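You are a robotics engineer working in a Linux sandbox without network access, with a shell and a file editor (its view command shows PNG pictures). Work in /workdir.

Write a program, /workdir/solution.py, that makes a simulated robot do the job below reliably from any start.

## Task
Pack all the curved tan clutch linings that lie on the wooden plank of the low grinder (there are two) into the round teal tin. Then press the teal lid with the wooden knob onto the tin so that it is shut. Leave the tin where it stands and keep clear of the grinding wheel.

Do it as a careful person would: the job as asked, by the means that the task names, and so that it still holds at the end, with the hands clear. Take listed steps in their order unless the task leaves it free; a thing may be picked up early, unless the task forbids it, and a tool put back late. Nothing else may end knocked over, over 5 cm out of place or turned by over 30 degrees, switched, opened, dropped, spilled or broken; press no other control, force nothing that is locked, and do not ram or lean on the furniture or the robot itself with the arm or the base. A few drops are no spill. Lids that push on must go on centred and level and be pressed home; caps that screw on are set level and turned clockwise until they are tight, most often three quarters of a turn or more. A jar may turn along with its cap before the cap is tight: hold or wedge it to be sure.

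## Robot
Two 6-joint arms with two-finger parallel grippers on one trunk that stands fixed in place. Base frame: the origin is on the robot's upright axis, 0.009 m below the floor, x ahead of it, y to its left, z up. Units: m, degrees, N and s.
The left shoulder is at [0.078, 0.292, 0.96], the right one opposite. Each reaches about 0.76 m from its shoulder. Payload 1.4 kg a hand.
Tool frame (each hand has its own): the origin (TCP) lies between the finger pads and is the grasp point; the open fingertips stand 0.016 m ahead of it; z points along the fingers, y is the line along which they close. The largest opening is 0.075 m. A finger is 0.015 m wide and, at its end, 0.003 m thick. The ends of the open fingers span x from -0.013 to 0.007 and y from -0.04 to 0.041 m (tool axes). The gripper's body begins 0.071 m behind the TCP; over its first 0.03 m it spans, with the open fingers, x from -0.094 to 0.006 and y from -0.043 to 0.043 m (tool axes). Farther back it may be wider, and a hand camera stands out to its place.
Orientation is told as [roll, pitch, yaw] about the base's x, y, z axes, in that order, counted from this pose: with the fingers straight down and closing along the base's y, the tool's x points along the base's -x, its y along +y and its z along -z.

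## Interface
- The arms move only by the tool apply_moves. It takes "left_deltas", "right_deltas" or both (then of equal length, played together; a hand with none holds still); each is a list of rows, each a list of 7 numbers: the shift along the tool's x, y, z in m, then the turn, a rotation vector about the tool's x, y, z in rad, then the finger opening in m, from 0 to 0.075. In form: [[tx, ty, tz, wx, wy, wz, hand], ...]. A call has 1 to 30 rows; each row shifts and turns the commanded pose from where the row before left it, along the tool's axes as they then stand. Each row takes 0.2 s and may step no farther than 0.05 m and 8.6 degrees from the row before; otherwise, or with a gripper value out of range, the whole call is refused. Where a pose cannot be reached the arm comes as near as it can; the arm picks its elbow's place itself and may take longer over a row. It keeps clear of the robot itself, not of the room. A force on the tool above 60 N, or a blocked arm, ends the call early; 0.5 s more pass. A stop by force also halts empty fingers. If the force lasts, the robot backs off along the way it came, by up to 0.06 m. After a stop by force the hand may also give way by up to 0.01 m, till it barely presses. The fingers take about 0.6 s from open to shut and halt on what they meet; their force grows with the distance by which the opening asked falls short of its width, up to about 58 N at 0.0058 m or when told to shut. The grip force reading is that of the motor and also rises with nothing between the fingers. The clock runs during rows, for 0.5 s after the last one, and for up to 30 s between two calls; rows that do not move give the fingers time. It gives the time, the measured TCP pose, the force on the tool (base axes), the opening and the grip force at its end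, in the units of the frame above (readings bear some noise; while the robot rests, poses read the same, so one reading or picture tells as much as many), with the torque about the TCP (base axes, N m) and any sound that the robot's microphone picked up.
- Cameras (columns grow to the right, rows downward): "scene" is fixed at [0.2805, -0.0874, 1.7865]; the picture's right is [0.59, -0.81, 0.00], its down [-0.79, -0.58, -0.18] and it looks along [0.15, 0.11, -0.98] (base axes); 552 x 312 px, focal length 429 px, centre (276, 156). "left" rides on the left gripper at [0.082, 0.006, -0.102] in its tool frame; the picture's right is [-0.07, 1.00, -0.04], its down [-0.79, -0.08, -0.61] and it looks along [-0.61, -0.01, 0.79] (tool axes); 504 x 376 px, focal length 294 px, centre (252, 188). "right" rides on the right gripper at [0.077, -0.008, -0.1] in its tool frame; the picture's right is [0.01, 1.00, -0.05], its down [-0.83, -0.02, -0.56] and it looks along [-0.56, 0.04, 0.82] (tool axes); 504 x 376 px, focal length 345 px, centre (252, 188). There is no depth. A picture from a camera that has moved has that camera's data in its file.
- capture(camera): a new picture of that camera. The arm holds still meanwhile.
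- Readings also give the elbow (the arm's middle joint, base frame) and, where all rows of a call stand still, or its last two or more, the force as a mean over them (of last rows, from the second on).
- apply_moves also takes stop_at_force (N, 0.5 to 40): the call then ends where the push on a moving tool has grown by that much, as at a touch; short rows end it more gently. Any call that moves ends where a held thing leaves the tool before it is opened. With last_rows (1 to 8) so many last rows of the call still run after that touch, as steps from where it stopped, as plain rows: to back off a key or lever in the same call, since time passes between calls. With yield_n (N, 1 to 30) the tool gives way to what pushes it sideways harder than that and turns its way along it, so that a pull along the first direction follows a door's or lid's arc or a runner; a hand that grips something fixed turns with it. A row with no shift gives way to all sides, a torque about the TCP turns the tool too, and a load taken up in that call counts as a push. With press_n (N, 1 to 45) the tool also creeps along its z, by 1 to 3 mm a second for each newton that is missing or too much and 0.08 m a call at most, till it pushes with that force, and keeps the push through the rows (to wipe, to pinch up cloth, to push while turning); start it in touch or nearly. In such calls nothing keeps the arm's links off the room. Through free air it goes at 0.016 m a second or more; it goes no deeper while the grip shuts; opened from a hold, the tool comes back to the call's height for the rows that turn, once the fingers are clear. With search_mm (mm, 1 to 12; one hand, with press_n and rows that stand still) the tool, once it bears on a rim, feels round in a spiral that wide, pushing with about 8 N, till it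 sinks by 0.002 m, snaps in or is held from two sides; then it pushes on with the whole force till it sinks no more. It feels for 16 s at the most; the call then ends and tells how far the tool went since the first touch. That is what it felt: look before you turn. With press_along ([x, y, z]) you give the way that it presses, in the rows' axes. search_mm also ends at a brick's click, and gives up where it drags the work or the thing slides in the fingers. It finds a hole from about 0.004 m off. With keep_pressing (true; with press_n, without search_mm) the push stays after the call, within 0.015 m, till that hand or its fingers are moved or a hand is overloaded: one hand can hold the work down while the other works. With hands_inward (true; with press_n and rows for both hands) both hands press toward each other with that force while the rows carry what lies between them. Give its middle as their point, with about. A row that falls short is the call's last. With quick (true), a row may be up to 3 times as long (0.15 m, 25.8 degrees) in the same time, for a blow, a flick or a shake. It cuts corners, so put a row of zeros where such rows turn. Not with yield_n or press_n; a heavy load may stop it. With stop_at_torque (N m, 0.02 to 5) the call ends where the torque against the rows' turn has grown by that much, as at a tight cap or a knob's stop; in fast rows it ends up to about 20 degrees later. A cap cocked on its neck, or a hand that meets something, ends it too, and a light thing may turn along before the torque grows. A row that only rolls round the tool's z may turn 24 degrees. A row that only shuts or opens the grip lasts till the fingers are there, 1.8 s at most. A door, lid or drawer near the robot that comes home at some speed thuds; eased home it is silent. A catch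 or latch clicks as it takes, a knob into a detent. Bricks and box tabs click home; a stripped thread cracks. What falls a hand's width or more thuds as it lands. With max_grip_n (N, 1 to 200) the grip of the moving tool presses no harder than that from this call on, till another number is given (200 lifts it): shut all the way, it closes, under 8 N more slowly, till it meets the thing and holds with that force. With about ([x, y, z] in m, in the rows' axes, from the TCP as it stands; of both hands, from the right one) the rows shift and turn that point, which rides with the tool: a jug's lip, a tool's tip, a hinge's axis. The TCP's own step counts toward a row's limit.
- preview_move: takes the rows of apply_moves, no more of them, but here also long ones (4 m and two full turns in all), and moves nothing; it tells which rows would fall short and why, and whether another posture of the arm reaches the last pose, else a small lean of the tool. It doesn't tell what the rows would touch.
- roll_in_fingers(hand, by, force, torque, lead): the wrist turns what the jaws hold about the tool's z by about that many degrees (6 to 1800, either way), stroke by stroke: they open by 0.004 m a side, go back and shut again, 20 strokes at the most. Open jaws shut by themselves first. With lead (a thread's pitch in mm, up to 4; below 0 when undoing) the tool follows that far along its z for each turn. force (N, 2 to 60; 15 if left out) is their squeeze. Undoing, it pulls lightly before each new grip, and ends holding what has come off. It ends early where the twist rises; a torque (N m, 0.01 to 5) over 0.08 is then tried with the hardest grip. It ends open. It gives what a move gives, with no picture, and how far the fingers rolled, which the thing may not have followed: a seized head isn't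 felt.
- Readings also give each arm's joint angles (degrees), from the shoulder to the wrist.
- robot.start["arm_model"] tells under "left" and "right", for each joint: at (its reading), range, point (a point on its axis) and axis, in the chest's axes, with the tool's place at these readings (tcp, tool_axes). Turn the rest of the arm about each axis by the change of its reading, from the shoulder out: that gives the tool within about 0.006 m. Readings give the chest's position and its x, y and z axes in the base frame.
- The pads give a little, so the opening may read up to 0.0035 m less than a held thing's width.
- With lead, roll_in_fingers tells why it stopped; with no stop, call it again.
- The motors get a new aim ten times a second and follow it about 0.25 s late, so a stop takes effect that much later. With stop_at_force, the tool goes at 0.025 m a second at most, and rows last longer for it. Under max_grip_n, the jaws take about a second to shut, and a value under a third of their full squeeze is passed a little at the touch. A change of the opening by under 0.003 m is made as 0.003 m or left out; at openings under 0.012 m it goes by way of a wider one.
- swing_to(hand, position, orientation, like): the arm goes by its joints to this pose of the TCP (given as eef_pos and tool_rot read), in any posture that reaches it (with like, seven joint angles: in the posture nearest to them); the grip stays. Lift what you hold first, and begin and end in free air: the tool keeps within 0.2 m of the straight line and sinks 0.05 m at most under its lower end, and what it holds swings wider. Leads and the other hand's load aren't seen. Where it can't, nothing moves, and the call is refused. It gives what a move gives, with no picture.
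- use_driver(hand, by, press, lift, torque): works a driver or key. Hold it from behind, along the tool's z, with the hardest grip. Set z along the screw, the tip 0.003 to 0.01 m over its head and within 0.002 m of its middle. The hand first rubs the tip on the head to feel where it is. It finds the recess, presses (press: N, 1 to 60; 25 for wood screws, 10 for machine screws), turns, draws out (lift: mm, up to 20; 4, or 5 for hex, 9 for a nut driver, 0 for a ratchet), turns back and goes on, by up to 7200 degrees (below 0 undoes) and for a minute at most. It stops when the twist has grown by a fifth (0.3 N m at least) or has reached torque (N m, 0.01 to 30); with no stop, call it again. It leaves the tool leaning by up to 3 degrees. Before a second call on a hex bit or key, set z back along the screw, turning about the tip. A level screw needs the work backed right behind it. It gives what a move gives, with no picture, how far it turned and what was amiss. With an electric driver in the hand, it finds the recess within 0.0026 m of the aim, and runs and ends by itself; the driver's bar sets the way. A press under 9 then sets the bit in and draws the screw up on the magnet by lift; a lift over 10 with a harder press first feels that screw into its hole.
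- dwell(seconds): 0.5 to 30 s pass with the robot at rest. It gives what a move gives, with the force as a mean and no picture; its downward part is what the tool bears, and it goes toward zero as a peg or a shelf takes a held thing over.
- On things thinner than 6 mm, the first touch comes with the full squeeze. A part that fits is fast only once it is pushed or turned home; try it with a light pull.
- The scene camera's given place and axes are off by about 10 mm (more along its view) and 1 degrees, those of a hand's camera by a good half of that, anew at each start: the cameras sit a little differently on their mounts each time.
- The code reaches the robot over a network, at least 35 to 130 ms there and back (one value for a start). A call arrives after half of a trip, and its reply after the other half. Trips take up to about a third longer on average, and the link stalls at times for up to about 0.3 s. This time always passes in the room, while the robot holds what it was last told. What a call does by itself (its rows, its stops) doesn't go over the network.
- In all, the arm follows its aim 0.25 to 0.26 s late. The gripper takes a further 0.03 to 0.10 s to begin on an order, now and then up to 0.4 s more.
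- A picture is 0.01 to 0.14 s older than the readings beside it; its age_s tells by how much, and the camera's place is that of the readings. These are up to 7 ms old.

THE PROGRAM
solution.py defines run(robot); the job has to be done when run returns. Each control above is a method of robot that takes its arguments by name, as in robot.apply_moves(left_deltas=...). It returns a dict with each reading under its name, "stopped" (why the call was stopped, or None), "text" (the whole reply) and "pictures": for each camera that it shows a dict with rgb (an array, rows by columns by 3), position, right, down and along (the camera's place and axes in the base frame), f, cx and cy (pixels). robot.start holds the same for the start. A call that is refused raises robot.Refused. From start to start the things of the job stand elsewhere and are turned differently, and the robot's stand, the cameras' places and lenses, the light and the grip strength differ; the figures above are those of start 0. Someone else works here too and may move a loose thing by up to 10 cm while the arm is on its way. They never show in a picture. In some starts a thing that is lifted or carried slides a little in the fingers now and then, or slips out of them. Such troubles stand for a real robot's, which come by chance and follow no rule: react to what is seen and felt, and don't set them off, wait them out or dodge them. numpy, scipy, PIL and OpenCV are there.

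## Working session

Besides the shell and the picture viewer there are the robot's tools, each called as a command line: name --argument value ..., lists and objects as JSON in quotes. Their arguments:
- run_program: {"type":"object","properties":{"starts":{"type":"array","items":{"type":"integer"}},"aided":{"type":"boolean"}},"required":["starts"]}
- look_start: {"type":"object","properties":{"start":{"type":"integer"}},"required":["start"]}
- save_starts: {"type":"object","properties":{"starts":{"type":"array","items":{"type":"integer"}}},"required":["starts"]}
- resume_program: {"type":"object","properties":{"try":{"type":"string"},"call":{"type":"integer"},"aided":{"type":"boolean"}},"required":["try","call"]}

Start 0 reads:
t: 0.0
left_eef_pos: [0.3619, 0.1576, 0.8849]
left_tool_rot: [0.2, -0.3, -0.1]
left_wrist_force: [-1.2, -0.5, 0.1]
left_ft_torque: [0.01, -0.03, 0.01]
left_width: 0.075
left_finger_force: 0.1
left_joint angles: [22.5, 25.1, 0.0, 95.6, 59.0, 90.3, 22.4]
left_elbow: [0.182, 0.2491, 1.199]
right_eef_pos: [0.4224, -0.1732, 0.8361]
right_tool_rot: [0.3, 0.1, 0.1]
right_wrist_force: [0.1, 0.7, -0.2]
right_ft_torque: [0.01, 0.03, 0.02]
right_width: 0.075
right_finger_force: 0.1
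right_joint angles: [17.2, 39.8, 0.0, 84.1, 56.1, 89.6, 17.1]
right_elbow: [0.24, -0.244, 1.163]
chest position: [-0.0001, -0.0001, 0.9598]
chest axes: [[1.0, 0.0, 0.0], [0.0, 1.0, 0.0], [0.0, 0.0, 1.0]]
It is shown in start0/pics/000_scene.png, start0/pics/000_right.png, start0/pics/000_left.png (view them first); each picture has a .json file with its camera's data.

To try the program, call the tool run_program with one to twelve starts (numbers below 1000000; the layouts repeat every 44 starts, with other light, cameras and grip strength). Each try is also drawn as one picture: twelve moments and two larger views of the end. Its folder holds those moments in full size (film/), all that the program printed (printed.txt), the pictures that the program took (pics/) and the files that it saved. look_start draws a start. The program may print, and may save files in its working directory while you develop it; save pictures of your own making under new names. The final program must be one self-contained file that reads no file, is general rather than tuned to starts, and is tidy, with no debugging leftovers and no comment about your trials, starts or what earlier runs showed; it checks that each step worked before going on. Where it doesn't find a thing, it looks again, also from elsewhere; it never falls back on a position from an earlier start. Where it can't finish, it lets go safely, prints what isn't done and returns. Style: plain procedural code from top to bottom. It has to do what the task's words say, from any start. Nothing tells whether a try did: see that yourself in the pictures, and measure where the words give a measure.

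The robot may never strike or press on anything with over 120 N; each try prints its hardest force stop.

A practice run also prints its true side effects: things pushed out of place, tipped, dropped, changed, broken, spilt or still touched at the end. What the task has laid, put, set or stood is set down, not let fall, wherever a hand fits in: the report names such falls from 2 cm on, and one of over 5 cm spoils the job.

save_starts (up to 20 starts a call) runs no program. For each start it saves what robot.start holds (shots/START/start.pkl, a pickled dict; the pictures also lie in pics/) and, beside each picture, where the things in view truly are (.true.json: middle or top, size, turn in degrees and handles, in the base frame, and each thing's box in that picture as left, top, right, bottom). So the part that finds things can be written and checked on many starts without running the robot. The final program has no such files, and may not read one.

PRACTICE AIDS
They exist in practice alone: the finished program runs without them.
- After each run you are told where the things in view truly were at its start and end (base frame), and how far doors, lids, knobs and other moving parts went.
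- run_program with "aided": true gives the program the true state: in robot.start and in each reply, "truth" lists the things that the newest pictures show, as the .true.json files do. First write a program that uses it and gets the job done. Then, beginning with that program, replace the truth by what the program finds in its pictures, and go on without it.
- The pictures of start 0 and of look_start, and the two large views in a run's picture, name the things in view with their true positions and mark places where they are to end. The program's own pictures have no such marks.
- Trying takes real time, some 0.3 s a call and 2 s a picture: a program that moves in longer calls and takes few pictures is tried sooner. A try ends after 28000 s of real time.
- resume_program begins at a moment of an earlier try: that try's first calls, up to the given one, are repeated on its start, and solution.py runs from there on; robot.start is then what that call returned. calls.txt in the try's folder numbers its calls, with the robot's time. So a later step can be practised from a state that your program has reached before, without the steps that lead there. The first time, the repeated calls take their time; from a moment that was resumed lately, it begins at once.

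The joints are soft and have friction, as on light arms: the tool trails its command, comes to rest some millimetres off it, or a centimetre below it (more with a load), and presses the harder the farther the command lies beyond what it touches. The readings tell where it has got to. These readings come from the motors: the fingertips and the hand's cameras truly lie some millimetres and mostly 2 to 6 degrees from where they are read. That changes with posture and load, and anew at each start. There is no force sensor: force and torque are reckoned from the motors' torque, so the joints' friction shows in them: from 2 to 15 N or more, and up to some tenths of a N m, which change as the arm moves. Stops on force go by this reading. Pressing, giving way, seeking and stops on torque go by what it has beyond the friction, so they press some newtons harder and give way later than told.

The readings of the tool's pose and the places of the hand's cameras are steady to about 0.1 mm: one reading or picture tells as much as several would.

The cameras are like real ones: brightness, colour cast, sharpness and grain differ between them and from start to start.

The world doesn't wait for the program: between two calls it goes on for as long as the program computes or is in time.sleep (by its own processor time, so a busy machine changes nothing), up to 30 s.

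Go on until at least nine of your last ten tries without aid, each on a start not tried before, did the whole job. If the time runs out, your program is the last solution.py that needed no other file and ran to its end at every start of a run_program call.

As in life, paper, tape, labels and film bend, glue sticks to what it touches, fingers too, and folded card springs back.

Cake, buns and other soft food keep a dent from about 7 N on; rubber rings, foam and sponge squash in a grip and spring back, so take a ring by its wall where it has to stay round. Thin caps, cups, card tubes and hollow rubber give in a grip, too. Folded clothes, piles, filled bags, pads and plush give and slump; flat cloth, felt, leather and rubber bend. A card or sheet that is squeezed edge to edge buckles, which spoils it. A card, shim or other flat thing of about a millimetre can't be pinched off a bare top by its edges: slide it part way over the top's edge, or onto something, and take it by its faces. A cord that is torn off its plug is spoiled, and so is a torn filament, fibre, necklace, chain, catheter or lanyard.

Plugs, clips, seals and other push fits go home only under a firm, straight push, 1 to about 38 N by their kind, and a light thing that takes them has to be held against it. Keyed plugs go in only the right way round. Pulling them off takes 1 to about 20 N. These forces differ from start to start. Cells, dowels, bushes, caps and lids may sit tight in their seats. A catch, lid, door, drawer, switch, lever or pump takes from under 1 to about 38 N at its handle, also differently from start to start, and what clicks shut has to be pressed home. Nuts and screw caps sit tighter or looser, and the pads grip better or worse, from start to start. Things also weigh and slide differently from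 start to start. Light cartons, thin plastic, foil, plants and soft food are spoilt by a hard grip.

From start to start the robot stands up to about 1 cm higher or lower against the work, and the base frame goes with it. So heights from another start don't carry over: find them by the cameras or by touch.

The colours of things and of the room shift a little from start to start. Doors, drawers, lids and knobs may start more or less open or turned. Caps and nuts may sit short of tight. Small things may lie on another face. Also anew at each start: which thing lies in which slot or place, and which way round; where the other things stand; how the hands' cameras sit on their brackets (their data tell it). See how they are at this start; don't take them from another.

```bash
cd /workdir; ls -laR . | head -50; cat start0/pics/*.json; nproc; python3 -c "import cv2, scipy, numpy; print(cv2.__version__, scipy.__version__, numpy.__version__)"
```

```text
.:
total 16
drwxr-xr-x  4 agent agent 4096 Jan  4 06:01 .
drwxr-xr-x 22 root  root  4096 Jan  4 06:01 ..
drwxr-xr-x  2 agent agent 4096 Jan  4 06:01 pics
drwxr-xr-x  3 agent agent 4096 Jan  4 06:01 start0

./pics:
total 8
drwxr-xr-x 2 agent agent 4096 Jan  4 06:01 .
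drwxr-xr-x 4 agent agent 4096 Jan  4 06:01 ..

./start0:
total 12
drwxr-xr-x 3 agent agent 4096 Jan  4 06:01 .
drwxr-xr-x 4 agent agent 4096 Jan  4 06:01 ..
drwxr-xr-x 2 agent agent 4096 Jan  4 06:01 pics

./start0/pics:
total 848
drwxr-xr-x 2 agent agent   4096 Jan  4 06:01 .
drwxr-xr-x 3 agent agent   4096 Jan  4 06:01 ..
-rw-r--r-- 1 agent agent    198 Jan  1  1970 000_left.json
-rw-r--r-- 1 agent agent 239735 Jan  1  1970 000_left.png
-rw-r--r-- 1 agent agent    199 Jan  1  1970 000_right.json
-rw-r--r-- 1 agent agent 299957 Jan  1  1970 000_right.png
-rw-r--r-- 1 agent agent    197 Jan  1  1970 000_scene.json
-rw-r--r-- 1 agent agent 299769 Jan  1  1970 000_scene.png
{"position": [0.2783, 0.1633, 0.9858], "right": [0.0738, 0.9963, 0.0432], "down": [0.7843, -0.0847, 0.6146], "along": [0.616, -0.0115, -0.7877], "f": 294.4, "cx": 252.0, "cy": 188.0, "age_s": 0.119}{"position": [0.3451, -0.1819, 0.9362], "right": [-0.0089, 0.9985, 0.0537], "down": [0.8253, -0.023, 0.5642], "along": [0.5645, 0.0494, -0.8239], "f": 345.1, "cx": 252.0, "cy": 188.0, "age_s": 0.111}{"position": [0.2805, -0.0874, 1.7865], "right": [0.5912, -0.8065, 0.0], "down": [-0.7928, -0.5812, -0.1835], "along": [0.148, 0.1085, -0.983], "f": 428.6, "cx": 276.0, "cy": 156.0, "age_s": 0.127}2
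4.12.0 1.16.1 2.3.5
```

View /workdir/start0/pics/000_scene.png

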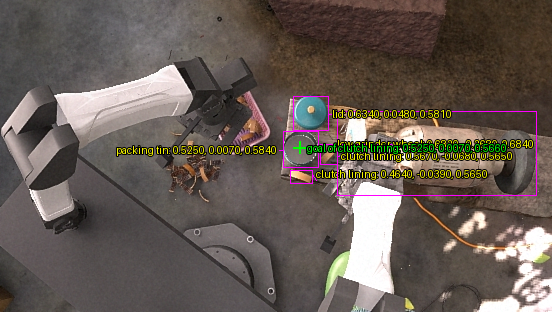

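View /workdir/start0/pics/000_right.png

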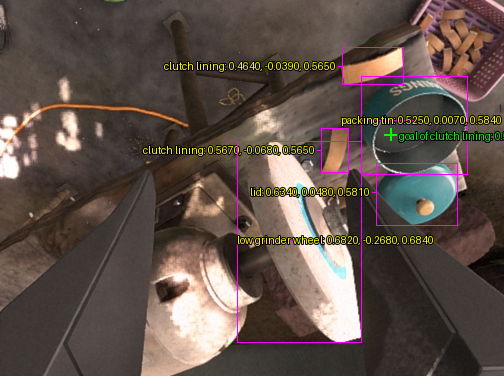

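View /workdir/start0/pics/000_left.png

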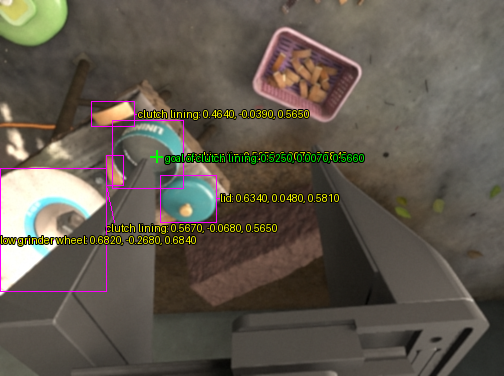

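save_starts --starts '[0,1,2,3,4,5,6,7,8,9,10,11,12,13,14,15,16,17,18,19]'

```text
shots/0: start.pkl, pics/000_scene.true.json, pics/000_right.true.json, pics/000_left.true.json
shots/1: start.pkl, pics/000_scene.true.json, pics/000_right.true.json, pics/000_left.true.json
shots/2: start.pkl, pics/000_scene.true.json, pics/000_right.true.json, pics/000_left.true.json
shots/3: start.pkl, pics/000_scene.true.json, pics/000_right.true.json, pics/000_left.true.json
shots/4: start.pkl, pics/000_scene.true.json, pics/000_right.true.json, pics/000_left.true.json
shots/5: start.pkl, pics/000_scene.true.json, pics/000_right.true.json, pics/000_left.true.json
shots/6: start.pkl, pics/000_scene.true.json, pics/000_right.true.json, pics/000_left.true.json
shots/7: start.pkl, pics/000_scene.true.json, pics/000_right.true.json, pics/000_left.true.json
shots/8: start.pkl, pics/000_scene.true.json, pics/000_right.true.json, pics/000_left.true.json
shots/9: start.pkl, pics/000_scene.true.json, pics/000_right.true.json, pics/000_left.true.json
shots/10: start.pkl, pics/000_scene.true.json, pics/000_right.true.json, pics/000_left.true.json
shots/11: start.pkl, pics/000_scene.true.json, pics/000_right.true.json, pics/000_left.true.json
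shots/12: start.pkl, pics/000_scene.true.json, pics/000_right.true.json, pics/000_left.true.json
shots/13: start.pkl, pics/000_scene.true.json, pics/000_right.true.json, pics/000_left.true.json
shots/14: start.pkl, pics/000_scene.true.json, pics/000_right.true.json, pics/000_left.true.json
shots/15: start.pkl, pics/000_scene.true.json, pics/000_right.true.json, pics/000_left.true.json
shots/16: start.pkl, pics/000_scene.true.json, pics/000_right.true.json, pics/000_left.true.json
shots/17: start.pkl, pics/000_scene.true.json, pics/000_right.true.json, pics/000_left.true.json
shots/18: start.pkl, pics/000_scene.true.json, pics/000_right.true.json, pics/000_left.true.json
shots/19: start.pkl, pics/000_scene.true.json, pics/000_right.true.json, pics/000_left.true.json
```

save_starts --starts '[20,21,22,23,24,25,26,27,28,29,30,31,32,33,34,35,36,37,38,39]'

```text
shots/20: start.pkl, pics/000_scene.true.json, pics/000_right.true.json, pics/000_left.true.json
shots/21: start.pkl, pics/000_scene.true.json, pics/000_right.true.json, pics/000_left.true.json
shots/22: start.pkl, pics/000_scene.true.json, pics/000_right.true.json, pics/000_left.true.json
shots/23: start.pkl, pics/000_scene.true.json, pics/000_right.true.json, pics/000_left.true.json
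shots/24: start.pkl, pics/000_scene.true.json, pics/000_right.true.json, pics/000_left.true.json
shots/25: start.pkl, pics/000_scene.true.json, pics/000_right.true.json, pics/000_left.true.json
shots/26: start.pkl, pics/000_scene.true.json, pics/000_right.true.json, pics/000_left.true.json
shots/27: start.pkl, pics/000_scene.true.json, pics/000_right.true.json, pics/000_left.true.json
shots/28: start.pkl, pics/000_scene.true.json, pics/000_right.true.json, pics/000_left.true.json
shots/29: start.pkl, pics/000_scene.true.json, pics/000_right.true.json, pics/000_left.true.json
shots/30: start.pkl, pics/000_scene.true.json, pics/000_right.true.json, pics/000_left.true.json
shots/31: start.pkl, pics/000_scene.true.json, pics/000_right.true.json, pics/000_left.true.json
shots/32: start.pkl, pics/000_scene.true.json, pics/000_right.true.json, pics/000_left.true.json
shots/33: start.pkl, pics/000_scene.true.json, pics/000_right.true.json, pics/000_left.true.json
shots/34: start.pkl, pics/000_scene.true.json, pics/000_right.true.json, pics/000_left.true.json
shots/35: start.pkl, pics/000_scene.true.json, pics/000_right.true.json, pics/000_left.true.json
shots/36: start.pkl, pics/000_scene.true.json, pics/000_right.true.json, pics/000_left.true.json
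shots/37: start.pkl, pics/000_scene.true.json, pics/000_right.true.json, pics/000_left.true.json
start 38: the simulator could not run this start; take another
shots/39: start.pkl, pics/000_scene.true.json, pics/000_right.true.json, pics/000_left.true.json
```

```bash
cd /workdir; ls shots/0/pics; cat shots/0/pics/000_scene.true.json; echo; cat shots/0/pics/000_right.true.json; python3 -c "
import pickle, numpy as np
d=pickle.load(open('shots/0/start.pkl','rb'))
for k,v in d.items():
    if k=='pictures':
        for c,p in v.items(): print(c,{a:(b.shape if hasattr(b,'shape') else b) for a,b in p.items()})
    else: print(k,':',v)
"
```

```text
000_left.json
000_left.png
000_left.true.json
000_right.json
000_right.png
000_right.true.json
000_scene.json
000_scene.png
000_scene.true.json
{"time_s": 0.0, "things": [{"name": "clutch lining", "centre": [0.567, -0.068, 0.565], "size": [0.062, 0.02, 0.013], "yaw": 173.0, "tilt": 0, "foot_top_z": [0.559, 0.572], "box": [320, 144, 337, 164]}, {"name": "packing tin", "centre": [0.525, 0.007, 0.584], "size": [0.096, 0.096, 0.05], "yaw": -90.0, "tilt": 0, "foot_top_z": [0.559, 0.609], "box": [283, 131, 318, 167]}, {"name": "clutch lining", "centre": [0.464, -0.039, 0.565], "size": [0.062, 0.02, 0.013], "yaw": -73.0, "tilt": 0, "foot_top_z": [0.559, 0.572], "box": [290, 170, 312, 183]}, {"name": "low grinder wheel", "centre": [0.682, -0.268, 0.684], "moves": "turns", "axis": [0.52, -0.85, 0.0], "pivot": [0.588, -0.115, 0.684], "now": -0.0, "shut_open": [0.0, 360.0], "box": [337, 111, 536, 195]}, {"name": "lid", "centre": [0.634, 0.048, 0.581], "size": [0.101, 0.101, 0.044], "yaw": -90.0, "tilt": 0, "foot_top_z": [0.559, 0.603], "handles": [[0.634, 0.048, 0.598]], "box": [293, 96, 328, 130]}]}
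{"time_s": 0.0, "things": [{"name": "clutch lining", "centre": [0.567, -0.068, 0.565], "size": [0.062, 0.02, 0.013], "yaw": 173.0, "tilt": 0, "foot_top_z": [0.559, 0.572], "box": [321, 128, 348, 172]}, {"name": "packing tin", "centre": [0.525, 0.007, 0.584], "size": [0.096, 0.096, 0.05], "yaw": -90.0, "tilt": 0, "foot_top_z": [0.559, 0.609], "box": [361, 76, 467, 174]}, {"name": "clutch lining", "centre": [0.464, -0.039, 0.565], "size": [0.062, 0.02, 0.013], "yaw": -73.0, "tilt": 0, "foot_top_z": [0.559, 0.572], "box": [342, 47, 403, 84]}, {"name": "low grinder wheel", "centre": [0.682, -0.268, 0.684], "moves": "turns", "axis": [0.52, -0.85, 0.0], "pivot": [0.588, -0.115, 0.684], "now": -0.0, "shut_open": [0.0, 360.0], "box": [237, 141, 361, 342]}, {"name": "lid", "centre": [0.634, 0.048, 0.581], "size": [0.101, 0.101, 0.044], "yaw": -90.0, "tilt": 0, "foot_top_z": [0.559, 0.603], "handles": [[0.634, 0.048, 0.598]], "box": [376, 163, 457, 225]}]}stopped : None
text : t: 0.0
left_eef_pos: [0.3619, 0.1576, 0.8849]
left_tool_rot: [0.2, -0.3, -0.1]
left_wrist_force: [-1.2, -0.5, 0.1]
left_ft_torque: [0.01, -0.03, 0.01]
left_width: 0.075
left_finger_force: 0.1
left_joint angles: [22.5, 25.1, 0.0, 95.6, 59.0, 90.3, 22.4]
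left_elbow: [0.182, 0.2491, 1.199]
right_eef_pos: [0.4224, -0.1732, 0.8361]
right_tool_rot: [0.3, 0.1, 0.1]
right_wrist_force: [0.1, 0.7, -0.2]
right_ft_torque: [0.01, 0.03, 0.02]
right_width: 0.075
right_finger_force: 0.1
right_joint angles: [17.2, 39.8, 0.0, 84.1, 56.1, 89.6, 17.1]
right_elbow: [0.24, -0.244, 1.163]
chest position: [-0.0001, -0.0001, 0.9598]
chest axes: [[1.0, 0.0, 0.0], [0.0, 1.0, 0.0], [0.0, 0.0, 1.0]]
t : 0.0
left_eef_pos : [0.3619, 0.1576, 0.8849]
left_tool_rot : [0.2, -0.3, -0.1]
left_wrist_force : [-1.2, -0.5, 0.1]
left_ft_torque : [0.01, -0.03, 0.01]
left_width : 0.075
left_finger_force : 0.1
left_joint angles : [22.5, 25.1, 0.0, 95.6, 59.0, 90.3, 22.4]
left_elbow : [0.182, 0.2491, 1.199]
right_eef_pos : [0.4224, -0.1732, 0.8361]
right_tool_rot : [0.3, 0.1, 0.1]
right_wrist_force : [0.1, 0.7, -0.2]
right_ft_torque : [0.01, 0.03, 0.02]
right_width : 0.075
right_finger_force : 0.1
right_joint angles : [17.2, 39.8, 0.0, 84.1, 56.1, 89.6, 17.1]
right_elbow : [0.24, -0.244, 1.163]
chest position : [-0.0001, -0.0001, 0.9598]
chest axes : [[1.0, 0.0, 0.0], [0.0, 1.0, 0.0], [0.0, 0.0, 1.0]]
scene {'position': (3,), 'right': (3,), 'down': (3,), 'along': (3,), 'f': 428.6, 'cx': 276.0, 'cy': 156.0, 'age_s': 0.127, 'rgb': (312, 552, 3)}
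right {'position': (3,), 'right': (3,), 'down': (3,), 'along': (3,), 'f': 345.1, 'cx': 252.0, 'cy': 188.0, 'age_s': 0.111, 'rgb': (376, 504, 3)}
left {'position': (3,), 'right': (3,), 'down': (3,), 'along': (3,), 'f': 294.4, 'cx': 252.0, 'cy': 188.0, 'age_s': 0.119, 'rgb': (376, 504, 3)}
arm_model : {'left': {'at': [22.51, 25.13, 0.0, 95.64, 59.05, 90.28, 22.36], 'range': [[-148.0, 173.0], [-88.0, 118.0], [0.0, 0.0], [2.0, 175.0], [-88.0, 88.0], [2.0, 178.0], [-118.0, 118.0]], 'point': [[0.06, 0.3, -0.0409], [0.0785, 0.2923, 0.0], [0.0785, 0.2923, 0.0], [0.182, 0.2494, 0.239], [0.4049, 0.1571, 0.1652], [0.4416, 0.1419, 0.0914], [0.4053, 0.1571, 0.0559]], 'axis': [[0.0, 0.0, -1.0], [0.3828, 0.9238, 0.0], [0.0, 0.0, 0.0], [0.3828, 0.9238, 0.0], [0.3828, 0.9238, 0.0], [0.9238, -0.3828, 0.0032], [-0.0048, -0.0032, 1.0]], 'slides': [False, False, False, False, False, False, False], 'tcp': [0.3619, 0.1576, -0.0753], 'tool_axes': [[-1.0, 0.0026, -0.0048], [0.0026, 1.0, 0.0032], [0.0048, 0.0032, -1.0]]}, 'right': {'at': [17.17, 39.75, 0.0, 84.12, 56.14, 89.64, 17.09], 'range': [[-148.0, 173.0], [-88.0, 118.0], [0.0, 0.0], [2.0, 175.0], [-88.0, 88.0], [2.0, 178.0], [-118.0, 118.0]], 'point': [[0.06, -0.3, -0.0409], [0.0791, -0.2941, 0.0], [0.0791, -0.2941, 0.0], [0.2404, -0.2442, 0.203], [0.4667, -0.1743, 0.1162], [0.5044, -0.1627, 0.0422], [0.4666, -0.1741, 0.0069]], 'axis': [[0.0, 0.0, 1.0], [-0.2952, 0.9554, 0.0], [0.0, 0.0, 0.0], [-0.2952, 0.9554, 0.0], [-0.2952, 0.9554, 0.0], [-0.9554, -0.2952, 0.0001], [-0.002, 0.006, -1.0]], 'slides': [False, False, False, False, False, False, False], 'tcp': [0.4224, -0.1734, -0.124], 'tool_axes': [[-1.0, -0.0015, 0.002], [-0.0014, 1.0, 0.006], [-0.002, 0.006, -1.0]]}}
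```

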